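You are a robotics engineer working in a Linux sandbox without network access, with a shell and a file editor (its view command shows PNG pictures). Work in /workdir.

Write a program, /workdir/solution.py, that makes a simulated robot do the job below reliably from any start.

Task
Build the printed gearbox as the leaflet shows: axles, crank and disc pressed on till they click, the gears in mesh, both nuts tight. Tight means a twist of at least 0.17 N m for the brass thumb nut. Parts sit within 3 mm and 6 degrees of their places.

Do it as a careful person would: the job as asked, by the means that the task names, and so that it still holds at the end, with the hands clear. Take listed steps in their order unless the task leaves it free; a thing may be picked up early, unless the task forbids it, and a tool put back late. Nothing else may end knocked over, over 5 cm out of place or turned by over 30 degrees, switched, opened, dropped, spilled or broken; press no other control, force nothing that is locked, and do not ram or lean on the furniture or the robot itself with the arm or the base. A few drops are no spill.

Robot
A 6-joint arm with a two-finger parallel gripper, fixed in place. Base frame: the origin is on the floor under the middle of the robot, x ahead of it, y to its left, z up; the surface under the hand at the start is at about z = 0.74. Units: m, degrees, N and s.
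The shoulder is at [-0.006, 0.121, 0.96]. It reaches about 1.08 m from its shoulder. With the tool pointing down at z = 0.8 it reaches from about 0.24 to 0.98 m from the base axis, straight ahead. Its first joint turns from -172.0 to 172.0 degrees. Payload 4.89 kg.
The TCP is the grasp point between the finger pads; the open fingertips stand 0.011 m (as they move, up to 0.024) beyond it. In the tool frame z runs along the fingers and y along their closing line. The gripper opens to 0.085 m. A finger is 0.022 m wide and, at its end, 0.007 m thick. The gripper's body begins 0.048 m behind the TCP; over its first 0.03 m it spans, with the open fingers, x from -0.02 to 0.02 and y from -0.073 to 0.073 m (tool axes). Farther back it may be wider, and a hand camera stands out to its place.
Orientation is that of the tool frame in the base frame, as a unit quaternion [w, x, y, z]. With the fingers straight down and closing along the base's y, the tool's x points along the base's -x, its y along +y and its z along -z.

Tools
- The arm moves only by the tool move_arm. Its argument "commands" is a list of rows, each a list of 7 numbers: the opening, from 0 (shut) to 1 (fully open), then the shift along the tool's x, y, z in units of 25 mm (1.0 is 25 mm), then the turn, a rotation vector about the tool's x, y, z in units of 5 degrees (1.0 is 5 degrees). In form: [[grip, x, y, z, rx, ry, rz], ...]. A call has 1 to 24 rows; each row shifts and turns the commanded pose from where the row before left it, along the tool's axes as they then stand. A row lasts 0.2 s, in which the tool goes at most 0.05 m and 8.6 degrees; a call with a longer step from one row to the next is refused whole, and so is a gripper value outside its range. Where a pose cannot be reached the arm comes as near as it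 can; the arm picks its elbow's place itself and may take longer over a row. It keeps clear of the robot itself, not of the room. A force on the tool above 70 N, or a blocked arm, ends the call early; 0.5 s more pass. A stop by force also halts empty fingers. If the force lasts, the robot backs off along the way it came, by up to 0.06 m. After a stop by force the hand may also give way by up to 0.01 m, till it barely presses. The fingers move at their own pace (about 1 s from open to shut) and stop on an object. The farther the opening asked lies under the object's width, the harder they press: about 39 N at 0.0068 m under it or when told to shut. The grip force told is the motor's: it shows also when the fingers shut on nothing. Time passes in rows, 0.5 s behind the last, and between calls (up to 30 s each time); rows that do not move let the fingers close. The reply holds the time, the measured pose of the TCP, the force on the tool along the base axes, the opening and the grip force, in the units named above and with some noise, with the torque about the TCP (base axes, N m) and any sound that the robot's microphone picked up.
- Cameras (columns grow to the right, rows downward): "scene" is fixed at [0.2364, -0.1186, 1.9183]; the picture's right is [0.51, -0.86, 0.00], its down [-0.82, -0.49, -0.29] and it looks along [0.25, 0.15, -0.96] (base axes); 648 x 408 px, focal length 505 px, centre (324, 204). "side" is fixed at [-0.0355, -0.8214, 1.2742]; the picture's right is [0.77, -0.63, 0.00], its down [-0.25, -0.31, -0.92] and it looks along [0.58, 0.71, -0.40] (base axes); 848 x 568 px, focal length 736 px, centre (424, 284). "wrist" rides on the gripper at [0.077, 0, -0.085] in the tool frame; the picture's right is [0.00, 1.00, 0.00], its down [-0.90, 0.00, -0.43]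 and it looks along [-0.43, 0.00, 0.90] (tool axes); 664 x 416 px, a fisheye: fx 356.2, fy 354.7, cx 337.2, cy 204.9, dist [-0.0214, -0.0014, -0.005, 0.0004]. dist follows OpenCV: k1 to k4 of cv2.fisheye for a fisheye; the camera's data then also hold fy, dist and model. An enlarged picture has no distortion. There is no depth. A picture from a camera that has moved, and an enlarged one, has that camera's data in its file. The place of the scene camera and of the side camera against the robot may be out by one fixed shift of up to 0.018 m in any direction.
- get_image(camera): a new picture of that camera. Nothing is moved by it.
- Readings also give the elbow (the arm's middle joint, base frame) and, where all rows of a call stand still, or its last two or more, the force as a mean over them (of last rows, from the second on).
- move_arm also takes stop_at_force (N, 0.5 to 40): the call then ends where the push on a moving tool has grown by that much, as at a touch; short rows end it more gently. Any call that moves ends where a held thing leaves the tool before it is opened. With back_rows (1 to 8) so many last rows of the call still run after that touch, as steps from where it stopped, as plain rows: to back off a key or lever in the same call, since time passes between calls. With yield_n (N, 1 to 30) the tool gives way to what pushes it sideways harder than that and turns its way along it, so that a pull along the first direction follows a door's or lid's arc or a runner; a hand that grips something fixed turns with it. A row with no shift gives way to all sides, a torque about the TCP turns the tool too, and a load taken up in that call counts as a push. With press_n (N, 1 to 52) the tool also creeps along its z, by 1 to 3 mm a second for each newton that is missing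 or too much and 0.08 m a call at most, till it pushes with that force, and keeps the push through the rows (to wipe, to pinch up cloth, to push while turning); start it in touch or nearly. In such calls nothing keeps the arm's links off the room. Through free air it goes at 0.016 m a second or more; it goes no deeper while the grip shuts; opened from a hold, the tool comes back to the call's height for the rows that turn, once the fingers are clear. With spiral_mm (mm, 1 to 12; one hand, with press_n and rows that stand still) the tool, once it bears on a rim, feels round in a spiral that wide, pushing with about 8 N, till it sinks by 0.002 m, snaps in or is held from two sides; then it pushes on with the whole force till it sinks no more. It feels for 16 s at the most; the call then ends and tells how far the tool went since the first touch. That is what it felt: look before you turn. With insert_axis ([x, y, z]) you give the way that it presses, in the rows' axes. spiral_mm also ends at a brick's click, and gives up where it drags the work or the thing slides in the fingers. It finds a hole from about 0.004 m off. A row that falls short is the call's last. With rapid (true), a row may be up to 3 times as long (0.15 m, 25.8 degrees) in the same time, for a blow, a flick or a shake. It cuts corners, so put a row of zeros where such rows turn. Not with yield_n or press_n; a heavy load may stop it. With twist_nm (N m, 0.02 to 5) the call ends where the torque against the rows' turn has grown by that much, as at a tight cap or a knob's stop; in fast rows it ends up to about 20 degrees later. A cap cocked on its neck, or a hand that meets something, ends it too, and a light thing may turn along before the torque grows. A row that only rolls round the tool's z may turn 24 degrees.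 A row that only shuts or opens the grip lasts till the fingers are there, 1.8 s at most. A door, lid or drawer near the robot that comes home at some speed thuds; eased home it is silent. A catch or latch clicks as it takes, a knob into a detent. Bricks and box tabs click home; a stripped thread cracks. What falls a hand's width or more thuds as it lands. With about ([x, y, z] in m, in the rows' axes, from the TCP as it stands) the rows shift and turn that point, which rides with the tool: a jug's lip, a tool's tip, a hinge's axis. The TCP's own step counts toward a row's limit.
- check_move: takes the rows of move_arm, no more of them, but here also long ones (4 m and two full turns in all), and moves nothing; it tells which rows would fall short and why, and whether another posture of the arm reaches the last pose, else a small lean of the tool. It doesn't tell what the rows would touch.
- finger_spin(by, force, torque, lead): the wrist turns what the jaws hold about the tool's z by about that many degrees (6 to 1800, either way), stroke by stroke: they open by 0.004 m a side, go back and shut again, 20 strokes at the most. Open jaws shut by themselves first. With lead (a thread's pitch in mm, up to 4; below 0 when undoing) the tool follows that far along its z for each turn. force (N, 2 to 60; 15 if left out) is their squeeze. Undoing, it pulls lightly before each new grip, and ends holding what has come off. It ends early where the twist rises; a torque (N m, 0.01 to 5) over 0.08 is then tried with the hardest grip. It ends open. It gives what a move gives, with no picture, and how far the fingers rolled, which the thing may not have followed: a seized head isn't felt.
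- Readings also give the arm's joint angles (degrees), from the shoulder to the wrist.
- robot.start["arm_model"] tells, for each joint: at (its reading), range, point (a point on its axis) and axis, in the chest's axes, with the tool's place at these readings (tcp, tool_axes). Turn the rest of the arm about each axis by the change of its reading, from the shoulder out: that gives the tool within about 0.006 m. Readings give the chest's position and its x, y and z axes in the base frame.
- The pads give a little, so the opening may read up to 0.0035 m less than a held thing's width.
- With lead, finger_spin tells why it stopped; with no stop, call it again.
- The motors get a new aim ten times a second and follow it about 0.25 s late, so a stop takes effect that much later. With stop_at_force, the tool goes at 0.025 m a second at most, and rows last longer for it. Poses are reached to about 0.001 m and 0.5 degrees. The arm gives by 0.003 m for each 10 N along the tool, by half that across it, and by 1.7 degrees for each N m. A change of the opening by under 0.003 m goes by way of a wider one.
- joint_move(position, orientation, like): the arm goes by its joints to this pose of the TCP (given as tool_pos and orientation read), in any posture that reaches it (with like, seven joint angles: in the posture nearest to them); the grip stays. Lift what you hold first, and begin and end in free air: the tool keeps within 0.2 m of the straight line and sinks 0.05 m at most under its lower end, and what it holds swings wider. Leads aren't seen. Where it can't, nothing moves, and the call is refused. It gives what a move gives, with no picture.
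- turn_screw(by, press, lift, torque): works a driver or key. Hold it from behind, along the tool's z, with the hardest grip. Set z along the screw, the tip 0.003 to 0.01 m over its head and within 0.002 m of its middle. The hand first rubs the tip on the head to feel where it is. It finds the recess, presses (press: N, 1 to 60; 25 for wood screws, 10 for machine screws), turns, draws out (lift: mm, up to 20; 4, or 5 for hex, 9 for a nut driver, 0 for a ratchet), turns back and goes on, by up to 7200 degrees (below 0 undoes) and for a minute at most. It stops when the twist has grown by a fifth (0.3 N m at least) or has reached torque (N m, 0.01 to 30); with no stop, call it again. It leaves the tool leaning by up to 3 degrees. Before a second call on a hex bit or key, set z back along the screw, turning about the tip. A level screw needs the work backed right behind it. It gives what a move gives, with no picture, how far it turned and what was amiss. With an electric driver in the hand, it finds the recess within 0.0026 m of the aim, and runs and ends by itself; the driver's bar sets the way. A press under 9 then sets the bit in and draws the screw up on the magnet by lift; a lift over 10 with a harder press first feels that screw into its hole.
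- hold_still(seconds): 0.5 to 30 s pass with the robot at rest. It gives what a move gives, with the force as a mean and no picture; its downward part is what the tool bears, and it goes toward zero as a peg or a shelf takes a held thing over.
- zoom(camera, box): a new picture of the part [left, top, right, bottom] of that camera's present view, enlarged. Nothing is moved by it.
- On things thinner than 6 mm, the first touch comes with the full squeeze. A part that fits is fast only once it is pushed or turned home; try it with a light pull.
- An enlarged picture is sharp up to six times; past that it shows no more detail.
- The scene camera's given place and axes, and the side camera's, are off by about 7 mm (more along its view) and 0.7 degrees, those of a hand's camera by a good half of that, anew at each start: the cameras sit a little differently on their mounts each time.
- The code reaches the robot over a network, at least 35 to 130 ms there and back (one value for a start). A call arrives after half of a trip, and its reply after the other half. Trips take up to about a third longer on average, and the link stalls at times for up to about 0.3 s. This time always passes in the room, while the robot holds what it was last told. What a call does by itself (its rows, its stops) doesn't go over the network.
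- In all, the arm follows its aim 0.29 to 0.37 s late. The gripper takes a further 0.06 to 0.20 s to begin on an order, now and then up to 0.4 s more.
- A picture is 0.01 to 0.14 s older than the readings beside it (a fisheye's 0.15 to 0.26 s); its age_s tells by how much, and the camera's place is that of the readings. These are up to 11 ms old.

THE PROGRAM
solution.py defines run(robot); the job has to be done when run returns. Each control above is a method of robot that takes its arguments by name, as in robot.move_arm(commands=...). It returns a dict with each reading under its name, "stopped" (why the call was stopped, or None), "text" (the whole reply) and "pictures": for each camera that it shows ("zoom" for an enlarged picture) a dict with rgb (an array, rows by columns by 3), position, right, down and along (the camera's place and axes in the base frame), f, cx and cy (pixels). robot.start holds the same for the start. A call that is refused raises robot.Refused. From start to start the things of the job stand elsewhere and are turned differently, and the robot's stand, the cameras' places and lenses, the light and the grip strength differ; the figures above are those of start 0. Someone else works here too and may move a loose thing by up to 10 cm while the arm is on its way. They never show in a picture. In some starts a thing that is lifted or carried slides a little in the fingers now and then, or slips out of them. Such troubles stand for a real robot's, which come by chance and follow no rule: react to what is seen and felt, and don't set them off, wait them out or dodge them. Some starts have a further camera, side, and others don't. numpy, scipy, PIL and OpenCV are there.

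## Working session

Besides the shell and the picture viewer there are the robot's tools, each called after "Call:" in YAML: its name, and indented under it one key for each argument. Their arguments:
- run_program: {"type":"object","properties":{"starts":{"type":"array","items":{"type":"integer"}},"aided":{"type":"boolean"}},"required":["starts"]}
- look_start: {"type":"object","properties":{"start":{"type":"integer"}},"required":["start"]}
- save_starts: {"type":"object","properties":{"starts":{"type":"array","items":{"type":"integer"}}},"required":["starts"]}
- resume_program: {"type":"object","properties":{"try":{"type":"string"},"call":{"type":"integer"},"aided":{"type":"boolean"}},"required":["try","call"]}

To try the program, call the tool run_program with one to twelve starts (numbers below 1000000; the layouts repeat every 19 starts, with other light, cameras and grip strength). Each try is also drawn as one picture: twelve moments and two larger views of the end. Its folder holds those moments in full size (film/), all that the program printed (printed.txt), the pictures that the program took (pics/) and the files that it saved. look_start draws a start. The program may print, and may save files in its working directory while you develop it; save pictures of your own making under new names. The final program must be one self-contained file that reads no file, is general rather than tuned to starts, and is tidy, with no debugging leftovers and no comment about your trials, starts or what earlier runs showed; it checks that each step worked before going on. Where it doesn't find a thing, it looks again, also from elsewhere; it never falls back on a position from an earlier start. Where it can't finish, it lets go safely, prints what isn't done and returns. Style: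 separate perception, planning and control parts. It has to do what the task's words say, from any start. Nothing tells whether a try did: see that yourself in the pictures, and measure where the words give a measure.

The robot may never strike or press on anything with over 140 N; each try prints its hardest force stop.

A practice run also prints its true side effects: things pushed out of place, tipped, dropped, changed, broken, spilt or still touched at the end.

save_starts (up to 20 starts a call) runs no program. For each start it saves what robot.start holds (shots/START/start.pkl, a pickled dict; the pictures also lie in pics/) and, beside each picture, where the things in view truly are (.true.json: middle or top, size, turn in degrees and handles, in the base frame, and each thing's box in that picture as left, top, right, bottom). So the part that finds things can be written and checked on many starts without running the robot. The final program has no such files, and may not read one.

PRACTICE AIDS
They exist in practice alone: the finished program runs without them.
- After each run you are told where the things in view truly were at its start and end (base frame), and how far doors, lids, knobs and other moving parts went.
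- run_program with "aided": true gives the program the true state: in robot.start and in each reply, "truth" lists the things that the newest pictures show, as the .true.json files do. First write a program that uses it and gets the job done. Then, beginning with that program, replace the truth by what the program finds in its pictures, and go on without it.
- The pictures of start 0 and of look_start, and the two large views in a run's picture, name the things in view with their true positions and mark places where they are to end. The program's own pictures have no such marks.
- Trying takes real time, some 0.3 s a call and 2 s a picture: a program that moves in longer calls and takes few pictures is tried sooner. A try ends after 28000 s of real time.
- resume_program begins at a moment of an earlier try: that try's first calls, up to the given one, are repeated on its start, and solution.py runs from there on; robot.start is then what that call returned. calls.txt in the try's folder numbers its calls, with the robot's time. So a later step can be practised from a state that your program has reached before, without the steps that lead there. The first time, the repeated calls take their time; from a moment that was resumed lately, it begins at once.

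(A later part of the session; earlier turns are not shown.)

```bash
cd /workdir && cat src/d_find.py
```

```text
def silhouette(view, thing):
    mask = np.zeros(view.rgb.shape[:2], np.uint8)
    for solid in thing.model.solids:
        cv2.fillConvexPoly(mask, cv2.convexHull(view.project(apply(thing.pose, solid.shell)).round().astype(np.int32)), 1)
    return mask


def sheen(view, rod, reach=0):
    """How plainly a bright stripe runs along a rod and stops at both of its ends; NaN if the rod does not show.

    There is one figure for each shift of the rod along itself, in steps of 2 mm, up to `reach` steps either way."""
    count = round(rod.model.height / (2 * MM))
    line = apply(rod.pose, np.arange(-4 - reach, count + 5 + reach)[:, None] * UP * 2 * MM)
    across = np.cross(rod.pose[:3, 2], rod.middle - view.eye)
    points = line[:, None] + np.linspace(-1, 1, 9)[:, None] * across / length(across) * rod.model.radius
    shown, stripes = view.shows(line), view.sample(view.features, view.project(points))[..., 0]
    figures = np.full(2 * reach + 1, np.nan)
    for first in range(len(figures)):
        inside = first + 6 + np.flatnonzero(shown[first + 6:first + count + 3])
        if len(inside) >= 8:
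            profile = np.median(stripes[inside], axis=0)
            change, peak = length(stripes - profile) / 3, profile.argmax()
            ridge = profile[peak] - max(profile[:peak + 1].min(), profile[peak:].min())
            ends = min(change[end:end + 3].mean() for end in (first, first + count + 6))
            figures[first] = (ends - change[inside].mean()) * min(1.0, ridge / 0.18)
    return figures


def mean_sheen(views, rod, reach=0):
    return np.ma.masked_invalid([sheen(view, rod, reach) for view in views]).mean(0).filled(0)


def colouring(views, thing):
    """How well (0 to 1) a thing's colour fills its outline; an axle has none, but a sheen when it lies."""
    if thing.model is AXLE:
        return np.clip(mean_sheen(views, thing)[0] / 0.12, 0, 1) if thing.tip else 1.0
    weights = {"white": 1.5, "pale": 1.5} if thing.model is SHORT else {thing.model.colour: 1.67}
    return max(min(1.0, sum(cv2.mean(view.colours[colour].view(np.uint8), silhouette(view, thing))[0] * weight
                            for colour, weight in weights.items()))
               * min(1.0, view.shows(thing.cloud[::3]).mean() / 0.7) for view in views)


def best_views(views, point, count=3):
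    """The views that show a point, the sharpest first."""
    return sorted((view for view in views if view.shows(point[None])[0]), key=lambda view: view.pixel(point))[:count]


def find_bench(view, table):
    """The bench's frame, told by the bridge bar: x points away from the robot. None if the bar does not show whole."""
    for pixels in view.patches(BAR.colour):
        points = view.at_height(pixels, table + 0.025)[:, :2]
        (x, y), sides, angle = cv2.minAreaRect(points.astype(np.float32))
        if 0.21 < max(sides) < 0.26 and 0.02 < min(sides) < 0.06:
            yaw = angle + 90 * (sides[0] > sides[1])
            return frame((x, y, table), heading((x, y)) + wrap(yaw - heading((x, y)), 180))
    return None


def find_fixture(views, guess, reach, rise=0):
    """A large thing within reach of where it is expected, and up to some millimetres higher or lower."""
    near = sorted(views, key=lambda view: length(view.eye - guess.middle))[:4]
    for turns, reach, step in ((range(-8, 9, 2), reach, 4 * MM), (np.arange(-3, 3.1, 0.5), 12 * MM, 1.5 * MM)):
        trials = [guess.at(turned(guess.pose, UP * turn, guess.position)) for turn in turns]
        guess = search(near, trials, grid(reach, step), step)
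    return refine(near, guess, (2, 2, rise, 0, 0, 1), (2 + rise) * MM)


def brightness(views, points):
    """The brightness of each point in the views that show it; the nearest of them count most."""
    flat = points.reshape(-1, 3)
    levels = [view.sample(view.features, view.project(points))[..., 0].ravel() for view in views]
    weights = [view.shows(flat) / length(flat - view.eye) ** 10 for view in views]
    levels = np.ma.average(np.ma.array(levels, mask=np.equal(weights, 0)), axis=0, weights=weights)
    return levels.filled(np.ma.median(levels)).reshape(points.shape[:2])


def find_base(views, bench):
    """The base is an oblong that is darker than all around it, the trays aside. Its ends are not told apart."""
    cell, views = 5 * MM, [view.behind([bench.leaflet]) for view in views]
    xs, ys = (np.arange(low, high, cell) for low, high in BENCH_TOP)
    points = apply(bench.pose, np.stack(np.meshgrid(xs, ys, [DECK * MM]), -1)[:, :, 0])
    plan = brightness(views, points).astype(np.float32)
    for tray in bench.trays:
        plan[tray.model.box.distance(apply(inverse(tray.pose), points)) < 0.01] = np.median(plan)
    window = np.stack(np.meshgrid(*[np.arange(-28, 29) * cell] * 2, [0]), -1)[:, :, 0]
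    areas = [block(112, 28), *(block(116, 9, centre=(0, y)) for y in (-46, 46)), *(block(8, 33, centre=(x, 0)) for x in (-128, 128))]
    yaws, responses = np.arange(0, 180, 4), []
    for yaw in yaws:
        strips = [area.distance(apply(frame(yaw=-yaw), window)) < 0 for area in areas]
        deck, *around = (cv2.filter2D(plan, -1, strip / strip.sum(), borderType=cv2.BORDER_REPLICATE) for strip in strips)
        responses.append((2 * np.minimum(*around[:2]) + np.minimum(*around[2:])) / 3 - deck)
    responses, fits = np.array(responses), []
    for _ in range(8):
        turn, row, column = np.unravel_index(responses.argmax(), responses.shape)
        place = points[row, column]
        responses[:, length(points - place) < 0.08] = 0
        guess = Thing(BASE, frame(place - UP * DECK * MM, heading(bench.pose[:3, 0]) + yaws[turn]))
        fits.append(find_fixture(views, guess, 0.02, rise=4))
    return max(fits, key=lambda fit: fit.match)


def resting(model, tip, yaw, point):
    """A part tipped and turned so, lying or standing with its bulk over a point of a surface."""
    axes = rotation(UP * yaw) @ rotation((0, tip, 0))
    cloud = model.cloud @ axes.T
    return Thing(model, frame(point - np.r_[cloud[:, :2].mean(0), cloud[:, 2].min()], axes=axes))


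def find_spin(views, thing):
    """A toothed part turned about its axis till its teeth meet those in the pictures."""
    trials = [thing.at(thing.pose @ frame(yaw=turn)) for turn in np.arange(0, thing.model.period, 1.5)]
    return search(views, trials, np.zeros((1, 3)), 0.3 * MM)


def fit_lying_axle(views, point):
    """An axle that lies near a point. Its highlights mislead and its ends are faint, so several fits are slid along and compared."""
    offsets, fits = grid(10 * MM, 1.5 * MM), []
    rough = [search(views, [resting(AXLE, 90, yaw, point)], offsets, 1.5 * MM) for yaw in range(0, 180, 4)]
    for axle in sorted(rough, key=lambda fit: -fit.match)[:5]:
        axle = refine(views, axle, (2, 2, 0, 0, 0, 5))
        run = (mean_sheen(views, axle, 14).argmax() - 14) * 2 * MM
        fits += [axle, refine(views, axle.at(axle.pose @ frame(UP * run)), (2, 2, 0, 0, 0, 5))]
    for axle in fits:
        axle.match *= colouring(views, axle)
    return max(fits, key=lambda fit: fit.match)


def fit_part(views, model, tip, point):
    """The best fit of a part that rests near a point."""
    if model is AXLE and tip:
        return fit_lying_axle(views, point)
    toothed = isinstance(model.solids[0], Cog)
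    step = 1.5 * MM if model.radius < 0.03 else 3 * MM
    if tip % 180 == 0 and (toothed or not model.period):
        yaws = (0, 3.5, 7, 10.5) if toothed else (0,)
    else:
        yaws = np.arange(0, 360, np.degrees(2.5 * step / max(model.radius, model.height / 2)))
    trials = [resting(model, tip, yaw, point) for yaw in yaws]
    part = search(views, trials, grid(10 * MM + model.radius / 4, step), step)
    freedom = (2, 2, 0, 0, 0, 5 if len(yaws) > 1 else 0)
    part = refine(views, part, freedom)
    if toothed and part.match > 0.25:
        part = refine(views, find_spin(views[:2], part), freedom, MM)
    part.match *= colouring(views, part)
    if model is SHORT and tip:    # it seldom stays on its rim, and any bright edge looks much like that
        part.match *= 0.7
    return part


def unexplained(view, model):
    """For each pixel: 1 where the part's colour shows and no known part explains it, below 0 where it is missing."""
    merit = np.where(view.colours[model.colour], 1, -1).astype(np.float32)
    for thing in view.blockers:
        if thing.model in PARTS and (thing.middle - view.eye) @ view.pose[:3, 2] > 0.03:
            covered = silhouette(view, thing) > 0
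            merit[covered] = 0 if thing.model.colour == model.colour else np.maximum(merit[covered], -0.3)
    return merit


def fit_freely(views, part):
    """A part fitted to the edges near it, free to shift and turn every way."""
    for reach in (3 * MM, 1.5 * MM):
        part = find_spin(views, part) if isinstance(part.model.solids[0], Cog) else part
        part = refine(views, part, (2, 2, 2, 6, 6, 6), reach)
    part.match *= colouring(views, part)
    return part


def fit_anyhow(views, model, point, floor):
    """A part near a point, whichever way it lies: its outline is fitted to its colour, and then its edges."""
    merits = [unexplained(view, model) * view.pixel(point) ** 2 / model.radius ** 2 for view in views]

    def moved(numbers, part):
        return part.at(shifted(turned(part.pose, numbers[3:] * 15, part.middle), numbers[:3] * 6 * MM))

    def misfit(part):
        masks = [silhouette(view, part) for view in views]
        sunk = max(0.0, floor - min(apply(part.pose, solid.shell)[:, 2].min() for solid in model.solids))
        return sunk / (4 * MM) - sum(cv2.mean(merit, mask)[0] * cv2.countNonZero(mask) for merit, mask in zip(merits, masks))

    turns = Rotation.random(600 if model in (BAR, CRANK) else 150, random_state=0).as_matrix()
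    starts = [Thing(model, frame(point - axes @ model.cloud.mean(0), axes=axes)) for axes in turns]
    fits = []
    for start in sorted(starts, key=misfit)[:6]:
        part = moved(minimize(lambda numbers: misfit(moved(numbers, start)), np.zeros(6), method="Nelder-Mead",
                              options={"initial_simplex": np.eye(7, 6), "maxfev": 220}).x, start)
        fits += [fit_freely(views, trial) for trial in (part, part.reversed()) if model not in REVERSIBLE or tilt(trial.pose) <= 90]
    return max(fits, key=lambda fit: fit.match)


def fit_cocked(views, model, top):
    """A part that has tipped over the top of a pin, or off it, instead of sliding down it."""
    offsets = np.array(list(product(range(-3, 13), range(-3, 4), range(-6, 2)))) * 2 * MM
    fits = [search(views, [Thing(model, way @ frame(axes=rotation((0, tip, 0)))) for tip in range(10, 51, 10)],
                   offsets @ way[:3, :3].T, 2 * MM) for way in (top @ frame(yaw=yaw) for yaw in range(0, 360, 10))]
    return max(fits, key=lambda fit: fit.match)


def refit(views, part, reach=3 * MM):
    """A resting part fitted anew, close to where it was."""
    spin = 5 if part.model.period or tilt(part.pose) > 15 else 0
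    return refine(views, search(views, [part], grid(reach, 0.7 * MM), 0.7 * MM), (2, 2, 0, 0, 0, spin))


def fit_in_hand(view, part, tool, way, reach, pivot=None):
    """A held part that may have slid along a direction and, if a pivot is given, swung about it between the pads."""
    across, fit, swung = tool[:3, 1], slide(view, [part], way, -reach, reach), False
    if pivot is not None:
        trials = [part.at(turned(part.pose, across * swing, pivot)) for swing in range(-30, 31, 2)]
        other = slide(view, trials, way, -reach, reach)
        swung = other.match > 1.3 * fit.match
        fit = other if swung else fit
    fit = refine([view], fit, (0.3, 1, 0, 0, swung, 0), MM, np.array([way, across, np.cross(way, across)]).T)
    return refine([view], fit, (0, 0.3, 0, 0, 0, 3), MM, tool[:3, :3]) if part.model.period else fit


def fit_on_pin(view, model, base, place, span):
    """A part on its pin, anywhere from its place up to `span` higher."""
    turns = (0,) if model is BAR else np.arange(0, model.period or 1, 1.5 if model.period < 360 else 3)
    part = slide(view, [Thing(model, base.pose @ frame(place, turn)) for turn in turns], UP, -2 * MM, span)
    return refine([view], part, (0.15, 0.15, 1, 0, 0, 3 * bool(model.period)), 1.5 * MM)


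def clear(thing, other):
    """Whether two things can both be where they were fitted."""
    apart = length(other.middle - thing.middle)
    return apart > 0.2 or apart > 7 * MM and other.distance(thing.cloud).min() > -1.5 * MM


def clusters(points, width):
    """The middles of the groups that the points form, the largest group first."""
    points, middles = np.reshape(points, (-1, 3)), []
    while len(points):
        near = length(points[:, None] - points) < width
        group = near[near.sum(1).argmax()]
        middles.append(points[group].mean(0))
        points = points[~group]
    return middles


def blots(view, model, level):
    """The middle pixels of the patches that have the colour of a part, and about its size if they lie at a level."""
    size = 2 * model.radius * max(model.height, min(model.radius, 0.03))
    for pixels in view.patches(model.colour) + (view.patches("black") if model is SHORT else []):
        point = view.at_height(pixels.mean(0), level)
        if 0.15 < len(pixels) * view.pixel(point) ** 2 / size < 4 and length(point - view.eye) < 0.55:
            yield pixels.mean(0)


def distinct(fits):
    """The best of the fits, without those that claim the room of a better one."""
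    kept = []
    for fit in sorted(fits, key=lambda fit: -fit.match):
        if all(clear(fit, other) for other in kept):
            kept.append(fit)
    return kept


def axle_through(foot, point):
    """An axle that rises from a foot towards a point."""
    way = point - foot
    tip = np.degrees(np.arctan2(length(way[:2]), way[2]))
    return Thing(AXLE, frame(foot, axes=rotation(UP * heading(way)) @ rotation((0, tip, 0))))


class Changes:
    """What has changed since earlier pictures from the same places, other than where the views' blockers show."""

    def __init__(self, pairs, level):
        self.views = [view for view, _ in pairs]
        self.maps = [np.pad(self.compare(view, earlier, level), 1, constant_values=np.nan) for view, earlier in pairs]

    @staticmethod
    def compare(view, earlier, level):
        """How much (0 to 1) the brightness of each pixel has changed while its colour has not; NaN where that is hidden."""
        pixels, brush = np.stack(np.meshgrid(*map(np.arange, view.size)), -1), np.ones((3, 3), np.uint8)
        was, now = earlier.sample(earlier.features, earlier.project(view.at_height(pixels, level))), view.features
        drift = cv2.medianBlur(np.clip((now - was)[..., 0] * 200 + 128, 0, 255).astype(np.uint8), 31).astype(np.float32)
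        levelled = now[..., 0] - (drift - 128) / 200
        change = np.maximum(levelled - cv2.dilate(was[..., 0], brush), cv2.erode(was[..., 0], brush) - levelled)
        change = cv2.GaussianBlur(np.clip(change / 0.15, 0, 1) * (length((now - was)[..., 1:]) < 0.25), (0, 0), 1.2)
< truncated 45 characters >ew, thing) for thing in view.blockers + earlier.blockers), brush, iterations=3)
        return np.where(hidden, np.nan, change)

    def at(self, points):
        """How plainly (0 to 1) something has changed at each point; it takes two views to say so."""
        seen = []
        for view, change in zip(self.views, self.maps):
            column, row = np.moveaxis((view.project(points).round().astype(int) + 1).clip(0, view.size + 1), -1, 0)
            seen.append(np.where(length(points - view.eye) < 0.62, change[row, column], np.nan))
        ranked = np.sort(np.nan_to_num(seen), axis=0)
        return np.sqrt(ranked[-2] * ranked.sum(0) / np.maximum(np.isfinite(seen).sum(0), 1))

    def along(self, axles):
        """How much more has changed along each axle than around it and beyond its ends."""
        inside = np.linspace(2, 68, 14)[:, None] * UP * MM
        around = [inside[1::2] + direction(yaw) * 12 * MM for yaw in range(0, 360, 90)] + [UP * z * MM for z in (-9, -6, 76, 79)] * 3
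        probes = np.vstack([inside, *around])
        change = self.at(np.array([apply(axle.pose, probes) for axle in axles]))
        return change[:, :len(inside)].mean(1) - change[:, len(inside):].mean(1)

    def best_axle(self, feet, point):
        """The axle that accounts best for the change about a point, rising from near one of the feet."""
        trials, chance = [axle_through(foot, point) for foot in feet], np.random.default_rng(0)
        for width in (3 * MM, 2 * MM, MM):
            best = trials[self.along(trials).argmax()]
            foot, top = best.position, apply(best.pose, UP * AXLE.height)
            trials = [best] + [axle_through(foot + low * [1, 1, 0], top + high) for low, high in chance.normal(0, width, (150, 2, 3))]
        merits = self.along(trials)
        return Thing(AXLE, trials[merits.argmax()].pose, merits.max())


class Bench:
    """What stands where: the fixtures, the base with the parts fitted to it, and the loose parts."""

    def __init__(self, pose):
        self.pose, self.trays, self.base, self.fitted, self.loose = pose, [], None, [], []
        self.leaflet = Thing(LEAFLET, pose @ LEAFLET_PLACE)
        self.mistaken = []    # fits where the fingers then found nothing

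    @property
    def table(self):
        return self.pose[2, 3]

    @property
    def assembly(self):
        return [part.at(self.base.pose @ part.pose) for part in self.fitted]

    @property
    def framework(self):
        """The base and those fitted parts that do not turn, as one thing."""
        parts = [part for part in self.fitted if part.model not in TURNING]
        solids = [solid.moved(part.position) for part in parts for solid in part.model.solids]
        marks = [(solid.moved(part.position), z + part.position[2] / MM, side)
                 for part in parts for solid, z, side in part.model.marks]
        return Thing(Model("frame", "black", BASE.solids + solids, BASE.marks + marks, 360), self.base.pose)

    @property
    def missing(self):
        """How many of each kind of part are neither fitted nor known to lie about."""
        return Counter(step.model for step in STEPS[len(self.fitted):]) - Counter(part.model for part in self.loose)

    @property
    def fixed(self):
        return [self.leaflet, *self.trays, *[self.base] * (self.base is not None), *self.assembly]

    def find_fixtures(self, views):
        """Fits the bar's tray, which tells the bench's frame better than the bar does, and then the other fixtures."""
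        poses = [self.pose, *(find_bench(view, self.table) for view in views)]
        bar_tray = max((find_fixture(views, Thing(BAR_TRAY, pose @ BAR_TRAY_PLACE), 0.06) for pose in poses if pose is not None),
                       key=lambda tray: tray.match)
        self.pose = bar_tray.pose @ inverse(BAR_TRAY_PLACE)
        self.trays = [find_fixture(views, Thing(AXLE_TRAY, self.pose @ AXLE_TRAY_PLACE), 0.08), bar_tray]
        self.leaflet = find_fixture(views, Thing(LEAFLET, self.pose @ LEAFLET_PLACE), 0.13)

    def follow_base(self, view):
        """Fits the base anew, since it stands loose; tells whether the picture shows it."""
        wheels = view.behind(part for part in self.assembly if part.model in TURNING)
        work = refine([wheels], self.framework, (1, 1, 0, 0, 0, 0.5))
        if work.match < 0.55:
            trials = [work.at(work.pose @ frame(yaw=turn)) for turn in np.arange(-4, 4.1, 0.5)]
            other = refine([wheels], search([wheels], trials, grid(12 * MM, MM), MM), (1, 1, 0, 0, 0, 0.5))
            work = other if other.match > work.match + 0.1 else work
        if work.match > 0.4:
            self.base = refine([view.behind(self.assembly)], self.base.at(work.pose), (0.3, 0.3, 0, 0, 0, 0.2), MM)
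        return work.match > 0.4

    def support(self, point):
        """The point of the table, a tray or the base's deck that lies under a point."""
        floors = [(tray, tray.model.solids[0]) for tray in self.trays] + [(self.base, BASE.solids[1])]
        heights = [floor.high for thing, floor in floors if floor.distance(apply(inverse(thing.pose), point)) < 0]
        return np.r_[point[:2], self.table + max(heights, default=0.0)]

    def bears(self, part):
        """Whether a part rests plainly on the ground, or the bar on its blocks."""
        rise = part.footing[2] - self.support(part.footing)[2]
        return abs(tilt(part.pose) - part.tip) < 1 and min(abs(rise), abs(rise - BAR_REST)) < 0.5 * MM

    def holds(self, point):
        low, high = np.array(BENCH_TOP).T
        local = apply(inverse(self.pose), point)[:2]
        return (local > low).all() and (local < high).all()

    def spots(self, views, model, tip):
        """Points at which a resting part may be, those seen most often first."""
        found, height = [], resting(model, tip, 0, np.zeros(3)).cloud[:, 2].mean()
        for view in views:
            for pixel in blots(view, model, self.table + height):
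                point = view.at_height(pixel, self.support(view.at_height(pixel, self.table + height))[2] + height)
                like_an_edge = model is AXLE and self.base.distance(point)[0] < 6 * MM    # the base's edges shine like steel
                if self.holds(point) and view.shows(point[None])[0] and not like_an_edge:
                    found.append(point)
        return clusters(found, 8 * MM + model.radius / 4)

    def crossings(self, views, model):
        """Points at any height at which two views show a part's colour, and no known thing explains it."""
        levels, width = self.table + np.arange(4, 110, 2)[:, None] * MM, 5 * MM + model.radius / 4
        rays = [(view, view.at_height(pixel, levels)) for view in views for pixel in blots(view, model, self.table + 0.03)]
        found = []
        for (view, ray), (other, other_ray) in combinations(rays, 2):
            gaps = length(ray - other_ray)
            if view is not other and gaps.min() < width:
                found.append((ray + other_ray)[gaps.argmin()] / 2)
        return [point for point in clusters(found, 2 * width) if self.holds(point) and self.leaflet.distance(point)[0] > 8 * MM
                and all(thing.distance(point)[0] > MM for thing in self.fixed + self.loose)]

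    @property
    def rack(self):
        """An axle in each place of the rack."""
        return [Thing(AXLE, self.trays[0].pose @ frame(np.array(place) * MM)) for place in RACK_PLACES]

    def racked_axles(self, views):
        for axle in self.rack:
            near = best_views(views, apply(axle.pose, UP * AXLE.height))
            if near:
                yield refine(near, search(near, [axle], grid(4 * MM, MM), MM), (1, 1, 0, 0, 0, 0))

    def can_stay(self, part):
        """Whether a part would bear on something, without sticking in the leaflet, the base or a tray."""
        holes = [apply(axle.pose, UP * 15 * MM) for axle in self.rack]
        holes += [apply(self.base.pose, (x * MM, 0, DECK * MM)) for x in AXLE_X]
        if part.model is AXLE and not part.tip and part.distance(holes).min() < 3 * MM:
            return True
        if part.model is AXLE and self.base.distance(part.middle)[0] < 2 * MM:    # that is a stud
            return False
        cloud = part.cloud
        fixtures = min(thing.distance(cloud).min() for thing in (self.base, *self.trays))
        borne = min(fixtures, part.footing[2] - self.table, *(other.distance(cloud).min() for other in self.assembly + self.loose))
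        return fixtures > -3.5 * MM and borne < 6 * MM and self.leaflet.distance(part.middle)[0] > 4 * MM

    def has_room(self, fit):
        """Whether no known part is in a fit's way; a good fit may sit cocked on another kind of part, or have nudged it."""
        return all(clear(fit, part) for part in self.assembly + self.loose if fit.match < GOOD or part.model is fit.model)

    def refuted(self, fit):
        return any(fit.model is other.model and length(fit.middle - other.middle) < 5 * MM for other in self.mistaken)

    def new_among(self, fits):
        """The likely fits that leave room for each other and for all known things, the best first."""
        return distinct(fit for fit in fits
                        if fit.match > LIKELY and self.has_room(fit) and self.can_stay(fit) and not self.refuted(fit))

    def resting_parts(self, views):
        """Fits for the missing parts, as they stand or lie; the search for a kind ends when enough of it are sure."""
        views, missing = [view.behind(self.fixed) for view in views], self.missing
        fits = list(self.racked_axles(views) if missing[AXLE] else ())
        models, sure = [model for model in PARTS if missing[model]], self.new_among(fit for fit in fits if fit.match > SURE)
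        ways = [(model, 0) for model in models if model is not AXLE] + [(model, tip) for model in models for tip in model.tips]
        for model, tip in ways:
            for point in self.spots(views, model, tip):
                if sum(fit.model is model for fit in sure) >= missing[model]:
                    break
                around = [part for part in sure + self.loose if length(part.middle - point) < 0.1 + part.model.radius]
                near, ground = best_views([view.behind(around) for view in views], point), self.support(point)
                if near and all(part.distance(point)[0] > 3 * MM for part in around):
                    fits += [fit_part(near, model, tip, ground + UP * rise) for rise in ((0, BAR_REST) if model is BAR else (0,))]
                    if max(fit.match for fit in fits[-2:]) > SURE:
                        sure = self.new_among(fit for fit in fits if fit.match > SURE)
        return self.new_among(fits)

    def fallen_axles(self, pairs):
        """Rough fits for the axles that show in the first view of some pairs and not in the second: rivals for each place."""
        studs = Thing(Model("studs", "steel", BASE.solids[2:]), self.base.pose)
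        known = [self.leaflet, studs, *self.rack, *self.assembly, *self.loose]
        changes = Changes([(view.behind(known), earlier) for view, earlier in pairs], self.table + 0.015)
        runs = [np.arange(low, high, 5 * MM) for low, high in BENCH_TOP] + [np.arange(4, 70, 6) * MM]
        points = apply(self.pose, np.stack(np.meshgrid(*runs), -1).reshape(-1, 3))
        change, rough, fits, places = changes.at(points), [], [], []
        for point in clusters(points[change > max(0.3, np.sort(change)[-1500])], 10 * MM)[:40]:
            feet = [self.support(point + offset) + UP * 3 * MM for offset in grid(66 * MM, 5 * MM)]
            feet = [foot for foot in feet if length(foot - point) < AXLE.height and foot[2] < point[2] + 4 * MM]
            rough += [changes.best_axle(feet, point)] if feet else []
        for axle in sorted(rough, key=lambda fit: -fit.match)[:24]:
            near = best_views([view.behind(self.fixed) for view, _ in pairs], axle.middle, 4)
            for reach in (3 * MM, 1.5 * MM):
                axle = refine(near, axle, (2, 2, 2, 6, 6, 6), reach)
            fits.append(Thing(AXLE, axle.pose, np.sqrt(max(0.0, changes.along([axle])[0]) * axle.match)))
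        fits = sorted((fit for fit in fits if fit.match > 0.3 and self.can_stay(fit)), key=lambda fit: -fit.match)
        while fits:
            places.append([fit for fit in fits if length(fit.middle - fits[0].middle) < 0.03])
            fits = [fit for fit in fits if fit not in places[-1]]
        return places

    def stray_parts(self, views):
        """Fits for the missing parts where they lean or lie on other things."""
        views = [view.behind(self.fixed + self.loose) for view in views]
        return self.new_among(self.fit_anyhow(sorted(views, key=lambda view: length(view.eye - point))[:4], model, point)
                              for model in self.missing if model is not AXLE for point in self.crossings(views, model)[:8])

    def fit_anyhow(self, views, model, point, *guesses):
        """A part near a point in any pose; if it may as well be resting on the ground, it is taken to."""
        tops = [self.base.pose @ frame(step.place + UP * step.travel) for step in STEPS if step.model is model]
        guesses += tuple(fit_cocked(views, model, top) for top in tops if length(top[:3, 3] - point) < model.height)
        fits = [fit_freely(views, guess) for guess in guesses]
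        part = max(fits if model is AXLE else [fit_anyhow(views, model, point, self.table), *fits], key=lambda fit: fit.match)
        rests = fit_part(views, model, part.tip, self.support(part.footing))
        return rests if rests.match > part.match - 0.07 and (part.tip or model is not AXLE) and self.can_stay(rests) else part

    def enter(self, fit):
        """Notes a loose part, if there is a fit and it can be right."""
        self.loose += self.new_among([fit] if fit else [])

    def forget(self, part):
        self.loose = [other for other in self.loose if length(other.middle - part.middle) > MM]

    def drop_absent(self, views):
        """Follows the loose parts that were nudged, forgets those that should show and do not, and tells where these were."""
        absent = []
        for part in self.loose:
            around = self.fixed + [other for other in self.loose if other is not part]
            near = [view.behind(around) for view in views if length(view.eye - part.middle) < 0.4]
            near = [view for view in near if view.shows(part.cloud[::4]).mean() > 0.8]
            match = refit(near, part).match if near else 1.0
            nudged = fit_part(near, part.model, part.tip, part.footing) if match < 0.5 and self.bears(part) else None
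            if nudged is not None and nudged.match > SURE:
                part.pose = nudged.pose
            elif match < 0.22:
                absent.append(part)
        self.loose = [part for part in self.loose if part not in absent]
        return [part.middle for part in absent]
```

```bash
cd /workdir && cat src/g_scout.py src/b_models.py; cat t110.py; cat rp.py
```

```text
SURVEY = [(-0.36, 0.67), (-0.12, 0.67), (0.12, 0.67), (0.02, 0.26), (-0.12, 0.26), (-0.36, 0.26),
          (-0.36, -0.15), (-0.12, -0.15), (0.12, -0.15)]
#              aside, distance, turn, pitch, roll, bearing
CALIBRATION = [(0, 0.27, 0, -15, 0, 25), (0, 0.27, 0, 30, 0, 20), (0, 0.2, 0, 0, 0, 15), (0.12, 0.33, 0, 0, 0, 15),
               (-0.12, 0.33, 0, 0, 0, 15), (0, 0.27, 80, 15, 20, 15), (0, 0.22, 140, 0, 0, 15),
               (0, 0.27, -80, 15, -20, 15), (0, 0.36, -130, 10, 0, 15)]


class Scout:
    """Takes the hand about the bench, and keeps up with what stands where."""

    def __init__(self, arm):
        self.arm = arm
        self.bench = Bench(self.glimpse())
        self.planner = Planner(arm.kinematics, self.bench)
        self.first_views = []    # of the whole bench, before anything was moved

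    def glimpse(self):
        """The bench's frame from any camera; the arm swings aside till one of them shows it."""
        arm, pictures = self.arm, self.arm.robot.start["pictures"]
        for swing in (0, -45, 45, -90, 90, None):
            for picture in pictures.values():
                pose = find_bench(View(picture), TABLE)
                if pose is not None:
                    return pose
            if swing is not None:
                arm.move(frame(direction(swing) * 0.5 + UP * (TABLE + 0.42), axes=hand_axes(swing)), still=2)
                pictures = {name: arm.robot.get_image(camera=name)["pictures"][name] for name in pictures}
        raise Impasse("no camera shows the bridge bar")

    def outward(self, point):
        return heading(point - self.arm.kinematics.origin)

    def travel(self, goals, space=None):
        """Goes to the first of the goals that the arm can get to by a clear way, and tells whether there was one."""
        arm, space = self.arm, space or self.planner.space()
        for goal in islice(goals, 10):
            route = space.route(arm.aim, goal, arm.gap, arm.held)
            if route is not None and not arm.follow(route, still=2):
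                raise Mishap("the hand was stopped on its way")
            if route is not None and length(arm.pose[:3, 3] - goal[:3, 3]) < 8 * MM:
                return True
        return False

    def masked(self, view, *things):
        """The view behind some things and the part in the hand."""
        return view.behind([*things, self.arm.load] if self.arm.held else things)

    def scan(self, wishes, distance, bearing, *doubtful):
        """Whole pictures of some points, each from about a given side."""
        space = self.planner.space(*doubtful)
        return [self.masked(self.arm.view()) for target, yaw in wishes
                if self.travel(space.viewpoints(target, distance, yaw, bearing), space)]

    def survey(self, *doubtful, turn=0):
        bench = self.bench.pose
        return self.scan([(apply(bench, (x, y, 0)), heading(bench[:3, 0]) + turn) for x, y in SURVEY], 0.37, 15, *doubtful)

    def scan_around(self, point, turns=(0, 70, -70), distance=0.33, bearing=15):
        return self.scan([(point, self.outward(point) + turn) for turn in turns], distance, bearing)

    def explore(self):
        """Finds the fixtures, the base, the error of the camera's mount and the parts."""
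        bench = self.bench
        for turn in (0, 40, -40):
            doubtful = [bench.leaflet.at(shifted(bench.leaflet.pose, bench.pose[:3, :3] @ (-0.02, y, 0))) for y in (-0.11, 0.09)]
            with suppress(Mishap):
                views = self.survey(*doubtful, turn=turn)
                bench.find_fixtures(views)
                if self.calibrate(find_base(views, bench)):
                    break
        else:
            raise Impasse("the base was not found")
        for view in views:
            view.remount(self.arm.mount)
        bench.find_fixtures(views)
        for fit in sorted(bench.resting_parts(views), key=lambda fit: 0.15 * bool(fit.tip) - fit.match):
            if bench.missing[fit.model]:
                bench.loose.append(fit)
        if bench.missing:
            with suppress(Mishap):
                self.seek(bench.base.position)
        self.first_views = views

    def calibrate(self, base):
        """Finds the camera's mount from pictures of the base, and tells whether they agree."""
        bench, deck, views = self.bench, base.position + UP * DECK * MM, []
        space, yaw = Space(self.arm.kinematics, bench.table + 0.075, [bench.leaflet]), self.outward(deck)
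        for aside, distance, turn, *lean in CALIBRATION:
            pose = space.lookout(deck + direction(yaw + 90) * aside, distance, yaw + turn, *lean)
            if space.free(pose) and self.travel([pose], space):
                views.append(self.arm.view(deck, 0.13))
        if len(views) < 4:
            return False
        mount, base = calibrate(views, base)
        if base.match > 0.6:
            self.arm.mount, bench.base, bench.pose[2, 3] = mount, base, base.position[2]
        return base.match > 0.6

    def seek_axles(self):
        """Bare steel hardly shows by itself, so the first pictures are taken again and compared."""
        bench, space = self.bench, self.planner.space()
        pairs = [(self.masked(self.arm.view()), first) for first in self.first_views
                 if self.travel([first.stated @ inverse(CAMERA_ON_TOOL)], space)]
        for rivals in bench.fallen_axles(pairs)[:4] if len(pairs) > 1 else ():
            if bench.missing[AXLE]:
                bench.enter(self.examine(*rivals))

    def seek(self, near):
        """Looks for the missing parts around a point, then closer and from more sides, then all over the bench."""
        bench, spot = self.bench, self.bench.support(near)
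        if bench.missing[AXLE]:
            self.seek_axles()
        for look in (lambda: self.scan_around(spot), lambda: self.scan_around(spot, (-135, -45, 45, 135), 0.25, 35),
                     self.survey, lambda: self.survey(turn=60), lambda: self.survey(turn=-60)):
            if not bench.missing:
                return
            views = look()
            bench.drop_absent(views)
            for find in (bench.resting_parts, bench.stray_parts):
                for fit in sorted(find(views), key=lambda fit: 0.3 * length(fit.middle - spot) - fit.match)[:4]:
                    if bench.missing[fit.model]:
                        bench.enter(self.examine(fit))

    def close_up(self, part, turn):
        """An enlarged picture of a part with nothing before it, if there is a place from which to take one."""
        space = self.planner.space(part, without=part)
        others = [thing for thing in space.things if thing is not part]
        if not self.travel(space.viewpoints(part.middle, 0.2, self.outward(part.middle) + turn, 20, others), space):
            return []
        view = self.arm.view(part.middle, max(part.model.radius, part.model.height / 2) + 0.025)
        return [view.behind(thing for thing in others if thing.distance(part.middle)[0] < 0.15)]

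    def examine(self, part, *rivals):
        """A part as it looks from close by, or None if it does not show there; rivals are other guesses at its pose."""
        views, fit = [], Thing(part.model, part.pose)
        for turn in (0, 70, -70):
            views += self.close_up(part, turn)
            if views and self.bench.bears(part) and not rivals:
                tips = {part.tip} if part.model is AXLE else {part.tip, 0}
                fit = max((fit_part(views, part.model, tip, part.footing) for tip in tips), key=lambda fit: fit.match)
                if fit.match < 0.15:
                    return None
                if fit.match > 0.65 and (len(views) > 1 or not fit.tip):
                    return fit
        if len(views) > 1:
            other = self.bench.fit_anyhow(views, part.model, part.middle, part, *rivals)
            fit = other if other.match > fit.match + 0.07 else fit
        return fit if fit.match > LIKELY else None

    def revisit(self, part):
        """A loose part as it is now, or None if it has gone; a neighbour that has gone is looked for at once."""
        bench, fit = self.bench, self.examine(part)
        bench.loose.remove(part)
        if fit is None:
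            return None
        gone = bench.drop_absent([self.arm.view().behind([fit])])
        bench.loose.append(fit)
        if gone:
            self.seek(gone[0])
        return fit if fit in bench.loose else None

    def seek_base(self):
        bench = self.bench
        base = find_base(self.scan_around(bench.base.position), bench)
        bench.base = base.at(frame(np.r_[base.position[:2], bench.table], bench.base.yaw + wrap(base.yaw - bench.base.yaw, 180)))

    def on_pin(self, step):
        """The part of a step on its pin: plainly in its place, or at one height from two sides. None if it is not there."""
        bench, place, earlier = self.bench, apply(self.bench.base.pose, step.place), []
        for turn in (None, 90, -90):
            if turn is not None:
                self.travel(self.planner.space().viewpoints(place, 0.22, bench.base.yaw + turn, 30))
            view = self.arm.view(place, 0.09)
            bench.follow_base(view.behind([Thing(step.model, bench.base.pose @ frame(step.place))]))
            fit = fit_on_pin(view.behind(bench.fixed), step.model, bench.base, step.place, step.travel)
            if fit.match > 0.55 and fit.position[2] < place[2] + SEATED:
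                return fit
            for other in earlier:
                worse, better = sorted((fit, other), key=lambda fit: fit.match)
                if worse.match > 0.33 and better.match > LIKELY and abs(fit.position[2] - other.position[2]) < 3 * MM:
                    return better
            earlier.append(fit)
        return None


# ======================================================================== the parts and the fixtures (mm)

def bore(radius, height):
    return [(cylinder(radius), height, 1), (cylinder(radius), 0, -1)]


def sleeve(name, colour, height, hole):
    return Model(name, colour, [cylinder(9, 0, height, bevels=(0.5, 0.5))], bore(hole, height), tips=(90,))


def double_gear(colour):
    faces = [(cylinder(9.7), 18, 1), (cylinder(23.4), 9, 1), (cylinder(23.4), 0, -1)]
    return Model(f"{colour} gear", colour, [Cog(26, 0, 9), Cog(12, 9, 18)], bore(4.3, 18) + faces, 180, (147, 180))


def gear_with_tube(name, colour, teeth, wheel, height, tip):
    solids = [Cog(teeth, 0, wheel), cylinder(8.9, wheel, height, bevels=(0, 0.9))]
    return Model(name, colour, solids, bore(4.2, height), 360 / teeth, (tip,))


PITCH, STUD, DECK = 38.8, 104.2, 22
AXLE_X = [(k - 1.5) * PITCH for k in range(4)]

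BASE = Model("base", "black",
             [block(119, 39.5, 0, 8), block(116, 33, 8, DECK)]
             + [cylinder(3, DECK, 90, (x, 0), bevels=(0, 1)) for x in (-STUD, STUD)],
             [(cylinder(4.2, centre=(x, 0)), DECK, 1) for x in AXLE_X] + [(block(30, 5.5, centre=(-75, -26)), DECK, 1)], 360)
AXLE = Model("axle", "steel", [cylinder(4, 0, 70, bevels=(1.4, 1.4))], bore(2.8, 70), tips=(90,))
SHORT = sleeve("short spacer", "white", 9, 4.4)
MEDIUM = sleeve("medium spacer", "yellow", 18, 4.4)
LONG = sleeve("long spacer", "purple", 27, 4.4)
PILLAR = sleeve("pillar", "black", 46, 3.5)
NUT = Model("thumb nut", "yellow", [cylinder(12.3, 0, 11.5)], bore(3.4, 11.5), tips=(90,))
PINION = gear_with_tube("pinion", "orange", 12, 18, 66, 96)
BLUE, GREEN = double_gear("blue"), double_gear("green")
RED = gear_with_tube("output gear", "red", 26, 9, 39, 122)
BAR = Model("bridge bar", "teal", [block(116, 15, 0, 8)],
            [(cylinder(radius, centre=(side * x, 0)), z, facing) for x, radius in ((STUD, 3.75), (58.2, 9.75), (19.4, 4.65))
             for side in (-1, 1) for z, facing in ((8, 1), (0, -1))], 180)
CRANK = Model("crank", "orange", [cylinder(13, 0, 15), block(28.4, 7.7, 15, 21, (4.8, 0)), cylinder(7.7, 15, 21, (33.2, 0)),
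                                  cylinder(6, 21, 40, (33.2, 0), bevels=(0, 1.3))], [], 360)
DISC = Model("disc", "red", [cylinder(13, 0, 15), cylinder(26, 15, 24)], tips=(49, 180))
REVERSIBLE = (AXLE, SHORT, MEDIUM, LONG, PILLAR, NUT, BAR)
TURNING = (PINION, BLUE, GREEN, RED, CRANK)
PARTS = (BAR, RED, DISC, PINION, CRANK, BLUE, GREEN, LONG, MEDIUM, NUT, SHORT, PILLAR, AXLE)


def tray(name, *fittings):
    rims = [block(2.5, 144, 6, 11, (x, 0)) for x in (-107, 107)] + [block(109.5, 2.5, 6, 11, (0, y)) for y in (-141.5, 141.5)]
    return Model(name, "grey", [block(109.5, 144, 0, 6), *rims, *fittings], period=360)


AXLE_TRAY = tray("axle tray", block(11, 105, 6, 21.5, (68, 0)), *(cylinder(3, 6, 18, (0, y)) for y in (50, 100)))
BAR_TRAY = tray("bar tray", *(block(20, 4, 6, 18, (85, y)) for y in (-81, 81)))
LEAFLET = Model("leaflet", "cream", [block(151, 213, -3, 0, (151, 0))], [(block(24, 74.5, centre=(46, -122.5)), 0, 1)], 360)
BAR_TRAY_PLACE, AXLE_TRAY_PLACE = frame((-0.082, 0, 0)), frame((-0.082, 0.59, 0))    # roughly, in the bench's frame
LEAFLET_PLACE = frame((0.095, 0.28, 0), axes=rotation((0, -60, 0)))
BAR_REST = 12 * MM    # the height of the blocks on which the bar lies in its tray
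RACK_PLACES = [(68, y, 6) for y in (-90, -30, 30, 90)]


# ======================================================================== the hand (mm, tool frame)

WIDEST = 85 * MM


def fingertip(gap):
    """How far beyond the TCP the fingertips stand at an opening."""
    link = 57.15 * MM
    return 24 * MM - link + np.sqrt(link ** 2 - (gap / 2 - 6 * MM) ** 2)


@lru_cache(maxsize=None)
def hand_model(gap_mm):
    inner, tip = gap_mm / 2, fingertip(gap_mm * MM) / MM
    solids = [block(20, 45, -90, -62), cylinder(42, -190, -85)]
    for side in (-1, 1):
        for half_x, near, far, low, high in ((11, inner, inner + 7, tip - 38, tip),
                                             (8, inner + 7, inner + 13, tip - 38, tip - 6),
                                             (20, inner + 1, inner + 16, tip - 60, tip - 38),
                                             (14, inner + 16, inner + 32, tip - 60, tip - 43),
                                             (20, min(inner, inner / 2 + 4), max(inner + 32, 62), -95, tip - 58)):
            solids.append(block(half_x, (far - near) / 2, low, high, (0, side * (near + far) / 2)))
    return Model("hand", "black", solids)


HOUSING = Model("camera and its bracket", "black", [block(20, 20, -122, -78, (82, 0)), block(16, 8, -135, -105, (52, 0)),
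                                                    block(14, 26, -135, -88, (-50, 0)), cylinder(46, -200, -150)])
from chg import *
for run,n,c in CASES:
    c = c or (747,37,755)
    first,vs,B=case(run,n); t=time.time()
    pairs = [(v, min(first, key=lambda f: length(f.eye - v.eye))) for v in vs]
    pl=B.fallen_axles([(v,f) for v,f in pairs if length(f.eye-v.eye)<.12])
    print(run,n,c,'%.0fs'%(time.time()-t),''.join('\n    %d %s'%(len(p),lst(p[:3])) for p in pl[:4]))
from show import *
def replay(run, ns, at=None):
    """views ns of a run and the bench as known at picture `at`"""
    L=LOG(run); P=L['pics']; b=L['bench']; B=Bench(b['pose']); B.leaflet=Thing(LEAFLET,b['leaflet']); B.trays=[Thing(m,p) for m,p in zip((AXLE_TRAY,BAR_TRAY),b['trays'])]
    e=P[at] if at is not None else next(e for e in P[ns[-1]:] if e['blockers'])
    bl=e['blockers']; B.base=Thing(BASE,bl[3][1]); B.fitted=[Thing(MODELS[n],inverse(B.base.pose)@p) for n,p in bl[4:]]
    B.loose=[Thing(MODELS[n],p,m) for n,p,m in (e if at is not None else P[ns[-1]]).get('loose',[])]
    return [mk2(dict(P[n],mount=P[-1]['mount'])) for n in ns],B
def lst(r): return '; '.join(f"{p.model.name} {(p.middle * 1000).round()} {p.match:.2f}" + (' t%d' % tilt(p.pose) if tilt(p.pose) > 5 else '') for p in r)
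def kin(k): return Kinematics(pickle.load(open(f'shots/{k%19}/start.pkl','rb')))
```

```bash
cd /workdir && cat chg.py; cat show.py; cat ed.py; cat mk.py; ls runs | tail -30; grep -n "class Thing" -A75 src/b_geom.py; grep -n "class Solid" -A60 src/b_geom.py | head -90
```

```text
from rp import *
def rod(c,t,y):
    return c,t,y
CASES=[('024_start1',65,(615,223,756)),('024_start1',80,(615,223,756)),('024_start5',70,(552,-233,759)),('024_start5',171,(552,-232,759)),('024_start6',129,(776,291,790)),('024_start79',106,(696,176,781)),('024_start14',104,None)]
def case(run,n):
    P=LOG(run)['pics']; ns=[e['n'] for e in P[n:n+9] if 'survey' in e['tag']]
    vs,B=replay(run,ns,ns[-1]); first,_=replay(run,[e['n'] for e in P[:9] if 'survey' in e['tag']],ns[-1]); return first,vs,B
def changes(view, earlier, level):
    pixels = np.stack(np.meshgrid(*map(np.arange, view.size)), -1)
    was = earlier.sample(earlier.features, earlier.project(view.at_height(pixels, level)))[..., 0]
    now = view.features[..., 0]
    drift = cv2.medianBlur(np.clip((now - was) * 200 + 128, 0, 255).astype(np.uint8), 31).astype(np.float32)
    now = now - (drift - 128) / 200
    k=np.ones((3,3),np.uint8)
    return np.maximum(now - cv2.dilate(was, k), cv2.erode(was, k) - now)
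if __name__=='__main__':
    out=[]
    for run,n,c in CASES:
        first,vs,B=case(run,n); row=[]
        if c is None: print(open(f'runs/{run}/trace.txt').read().split('pic 104')[0].split('TRUTH')[-1][:200]); continue
        c=np.array(c)*MM
        for v in best_views([v.behind([B.leaflet]) for v in vs],c,4):
            f=min(first,key=lambda f:length(f.eye-v.eye)); d=changes(v,f,B.table+.015); print(run,round(length(f.eye-v.eye)*1000),round(length(rotation_vector(inverse(f.pose)@v.pose))),end='; ')
            p=v.project(c); T=np.array([[2.5,0,200-2.5*p[0]],[0,2.5,120-2.5*p[1]]])
            g=cv2.cvtColor(np.clip(d*255/.25,0,255).astype(np.uint8),cv2.COLOR_GRAY2BGR)
            row.append(np.vstack([cv2.warpAffine(x,T,(400,240)) for x in (v.rgb[:,:,::-1],g)]))
        print(); out.append(np.hstack(row+[row[0]*0]*(4-len(row))))
    cv2.imwrite('v/a.png',np.vstack([out[i] for i in (0,2,4,5)]))
from sv import *
def LOG(r): return pickle.load(open(glob.glob(f'/workdir/runs/{r}/log.pkl')[0],'rb'))
def mk2(e):
    e=dict(e,rgb=cv2.imdecode(e['jpg'],1)); return mk(e,e['mount'])
if __name__=='__main__':
    ims=[]
    for r,ns in zip(sys.argv[2::2],sys.argv[3::2]):
        L=LOG(r)['pics']
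        for n in ns.split(','):
            e=L[int(n.rstrip('r'))]; v=mk2(e); v.blockers+=[Thing(MODELS[a],p) for a,p in e['blockers'] if a not in [t[0] for t in e['things']]]
            im=overlay(v,[] if n.endswith('r') else [Thing(MODELS[t[0]],t[1]) for t in e['things']]); cv2.putText(im,f"{r[-7:]} {n} {e['tag']}",(5,22),0,.7,(0,255,255),2); ims.append(im)
    mont(ims[:12],'v/a.png',int(sys.argv[1]),1560//int(sys.argv[1]))
def sub(p,*pairs):
    p='/workdir/'+p; s=open(p).read()
    for a,b in pairs:
        assert s.count(a)==1,(p,a,s.count(a)); s=s.replace(a,b)
    open(p,'w').write(s)
def between(p,a,b,new):
    p='/workdir/'+p; s=open(p).read(); i=s.index(a); j=s.index(b,i) if b else len(s); open(p,'w').write(s[:i]+new+s[j:])
import sys,glob
s=''.join(open(f).read() for f in sorted(glob.glob('/workdir/src/*.py')))
for f in sys.argv[1:]: s+=open(f).read()
compile(s,'solution.py','exec'); open('/workdir/solution.py','w').write(s); print(s.count('\n'),'lines')
022_start67
022_start68
022_start69
022_start70
022_start71
022_start72
023_start73
023_start74
023_start75
023_start76
023_start77
023_start78
023_start79
023_start80
024_start1
024_start11
024_start14
024_start17
024_start5
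024_start6
024_start78
024_start79
025_start1
025_start11
025_start14
025_start16
025_start5
025_start6
025_start79
025_start9
231:class Thing:
232-    """A model at a pose."""
233-    model: Model
234-    pose: np.ndarray
235-    match: float = 0.0
236-
237-    @property
238-    def position(self):
239-        return self.pose[:3, 3]
240-
241-    @property
242-    def middle(self):
243-        return apply(self.pose, UP * self.model.height / 2)
244-
245-    @property
246-    def yaw(self):
247-        return heading(self.pose[:3, 1]) - 90
248-
249-    @property
250-    def cloud(self):
251-        return apply(self.pose, self.model.cloud)
252-
253-    @property
254-    def tip(self):
255-        """The nearest of the ways in which it can rest."""
256-        return min((0, *self.model.tips), key=lambda tip: abs(tip - tilt(self.pose)))
257-
258-    @property
259-    def footing(self):
260-        return np.r_[self.cloud[:, :2].mean(0), self.cloud[:, 2].min()]
261-
262-    def at(self, pose):
263-        return Thing(self.model, pose, self.match)
264-
265-    def reversed(self):
266-        """The thing turned end over end."""
267-        return self.at(turned(self.pose, self.pose[:3, 0] * 180, self.middle))
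268-
269-    def distance(self, points):
270-        return self.model.distance(apply(inverse(self.pose), np.atleast_2d(points)))
271-
272-    def hides(self, points, eye):
273-        back = inverse(self.pose)
274-        points, eye = apply(back, points), apply(back, eye)
275-        hidden = self.model.box.hides(points, eye)
276-        if hidden.any():
277-            hidden[hidden] = np.any([solid.hides(points[hidden], eye) for solid in self.model.solids], axis=0)
278-        return hidden
60:class Solid:
61-    """An upright prism between two heights; it is given in millimetres."""
62-
63-    def __init__(self, half, low, high, centre=(0, 0), round_=False, bevels=(0, 0)):
64-        self.half, self.centre = np.array(half) * MM, np.array(centre) * MM
65-        self.low, self.high, self.round, self.bevels = low * MM, high * MM, round_, np.array(bevels) * MM
66-
67-    def moved(self, offset):
68-        (x, y, z), (low, high) = offset / MM, np.array([self.low, self.high]) / MM
69-        return Solid(self.half / MM, low + z, high + z, self.centre / MM + (x, y), self.round, self.bevels / MM)
70-
71-    def outline(self):
72-        """Points along the rim and their outward normals."""
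73-        if self.round:
74-            angle = np.linspace(0, 2 * np.pi, int(np.clip(self.half[0] * 5000, 24, 72)), False)
75-            normals = np.stack([np.cos(angle), np.sin(angle)], 1)
76-            return self.centre + normals * self.half, normals
77-        points, normals = [], []
78-        for normal in np.array([[1, 0], [0, 1], [-1, 0], [0, -1]]):
79-            along = normal[::-1] * self.half
80-            run = np.linspace(-0.88, 0.88, int(np.clip(length(along) * 700, 4, 50)))
81-            points.append(self.centre + normal * self.half + run[:, None] * along)
82-            normals.append(np.tile(normal, (len(run), 1)))
83-        return np.vstack(points), np.vstack(normals).astype(float)
84-
85-    def distance(self, points):
86-        """Horizontal distance of points from the footprint, negative inside it."""
87-        offset = points[..., :2] - self.centre
88-        if self.round:
89-            return length(offset) - self.half[0]
90-        outside = abs(offset) - self.half
91-        return length(np.maximum(outside, 0)) + np.minimum(outside.max(-1), 0)
92-
93-    @cached_property
94-    def shell(self):
95-        """A few points whose hull is about the solid."""
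96-        rim = np.array([(1, 1), (1, -1), (-1, -1), (-1, 1)]) * self.half
97-        if self.round:
98-            rim = np.array([direction(angle)[:2] for angle in range(0, 360, 20)]) * length(self.outline()[0] - self.centre).mean()
99-        return np.vstack([np.column_stack([rim + self.centre, np.full(len(rim), z)]) for z in (self.low, self.high)])
100-
101-    def surface(self, spacing):
102-        """Points that cover the walls and both faces."""
103-        runs = [np.linspace(-half, half, int(2 * half / spacing) + 2) for half in self.half]
104-        face = np.stack(np.meshgrid(*runs), -1).reshape(-1, 2)
105-        if self.round:
106-            radius = self.half[0] - self.distance(self.centre + self.half * [1, 0])
107-            rim = np.array([direction(a)[:2] for a in np.linspace(0, 360, int(7 * radius / spacing) + 5, False)]) * radius
108-            face = np.vstack([face[length(face) < radius], rim])
109-        else:
110-            rim = face[(abs(face) == self.half).any(1)]
111-        levels = np.linspace(self.low, self.high, int((self.high - self.low) / spacing) + 2)
112-        layers = [(face if z in (self.low, self.high) else rim, z) for z in levels]
113-        return np.vstack([np.column_stack([layer + self.centre, np.full(len(layer), z)]) for layer, z in layers])
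114-
115-    def hides(self, points, eye, skin=0.3 * MM):
116-        """Which of the lines from the points to the eye pass through the solid."""
117-        start = (points - (*self.centre, (self.low + self.high) / 2)).T.copy()
118-        ray = (eye - points + 1e-12).T.copy()
119-        half = np.array([[*self.half, (self.high - self.low) / 2]]).T - skin
120-        first, second = (-half - start) / ray, (half - start) / ray
```

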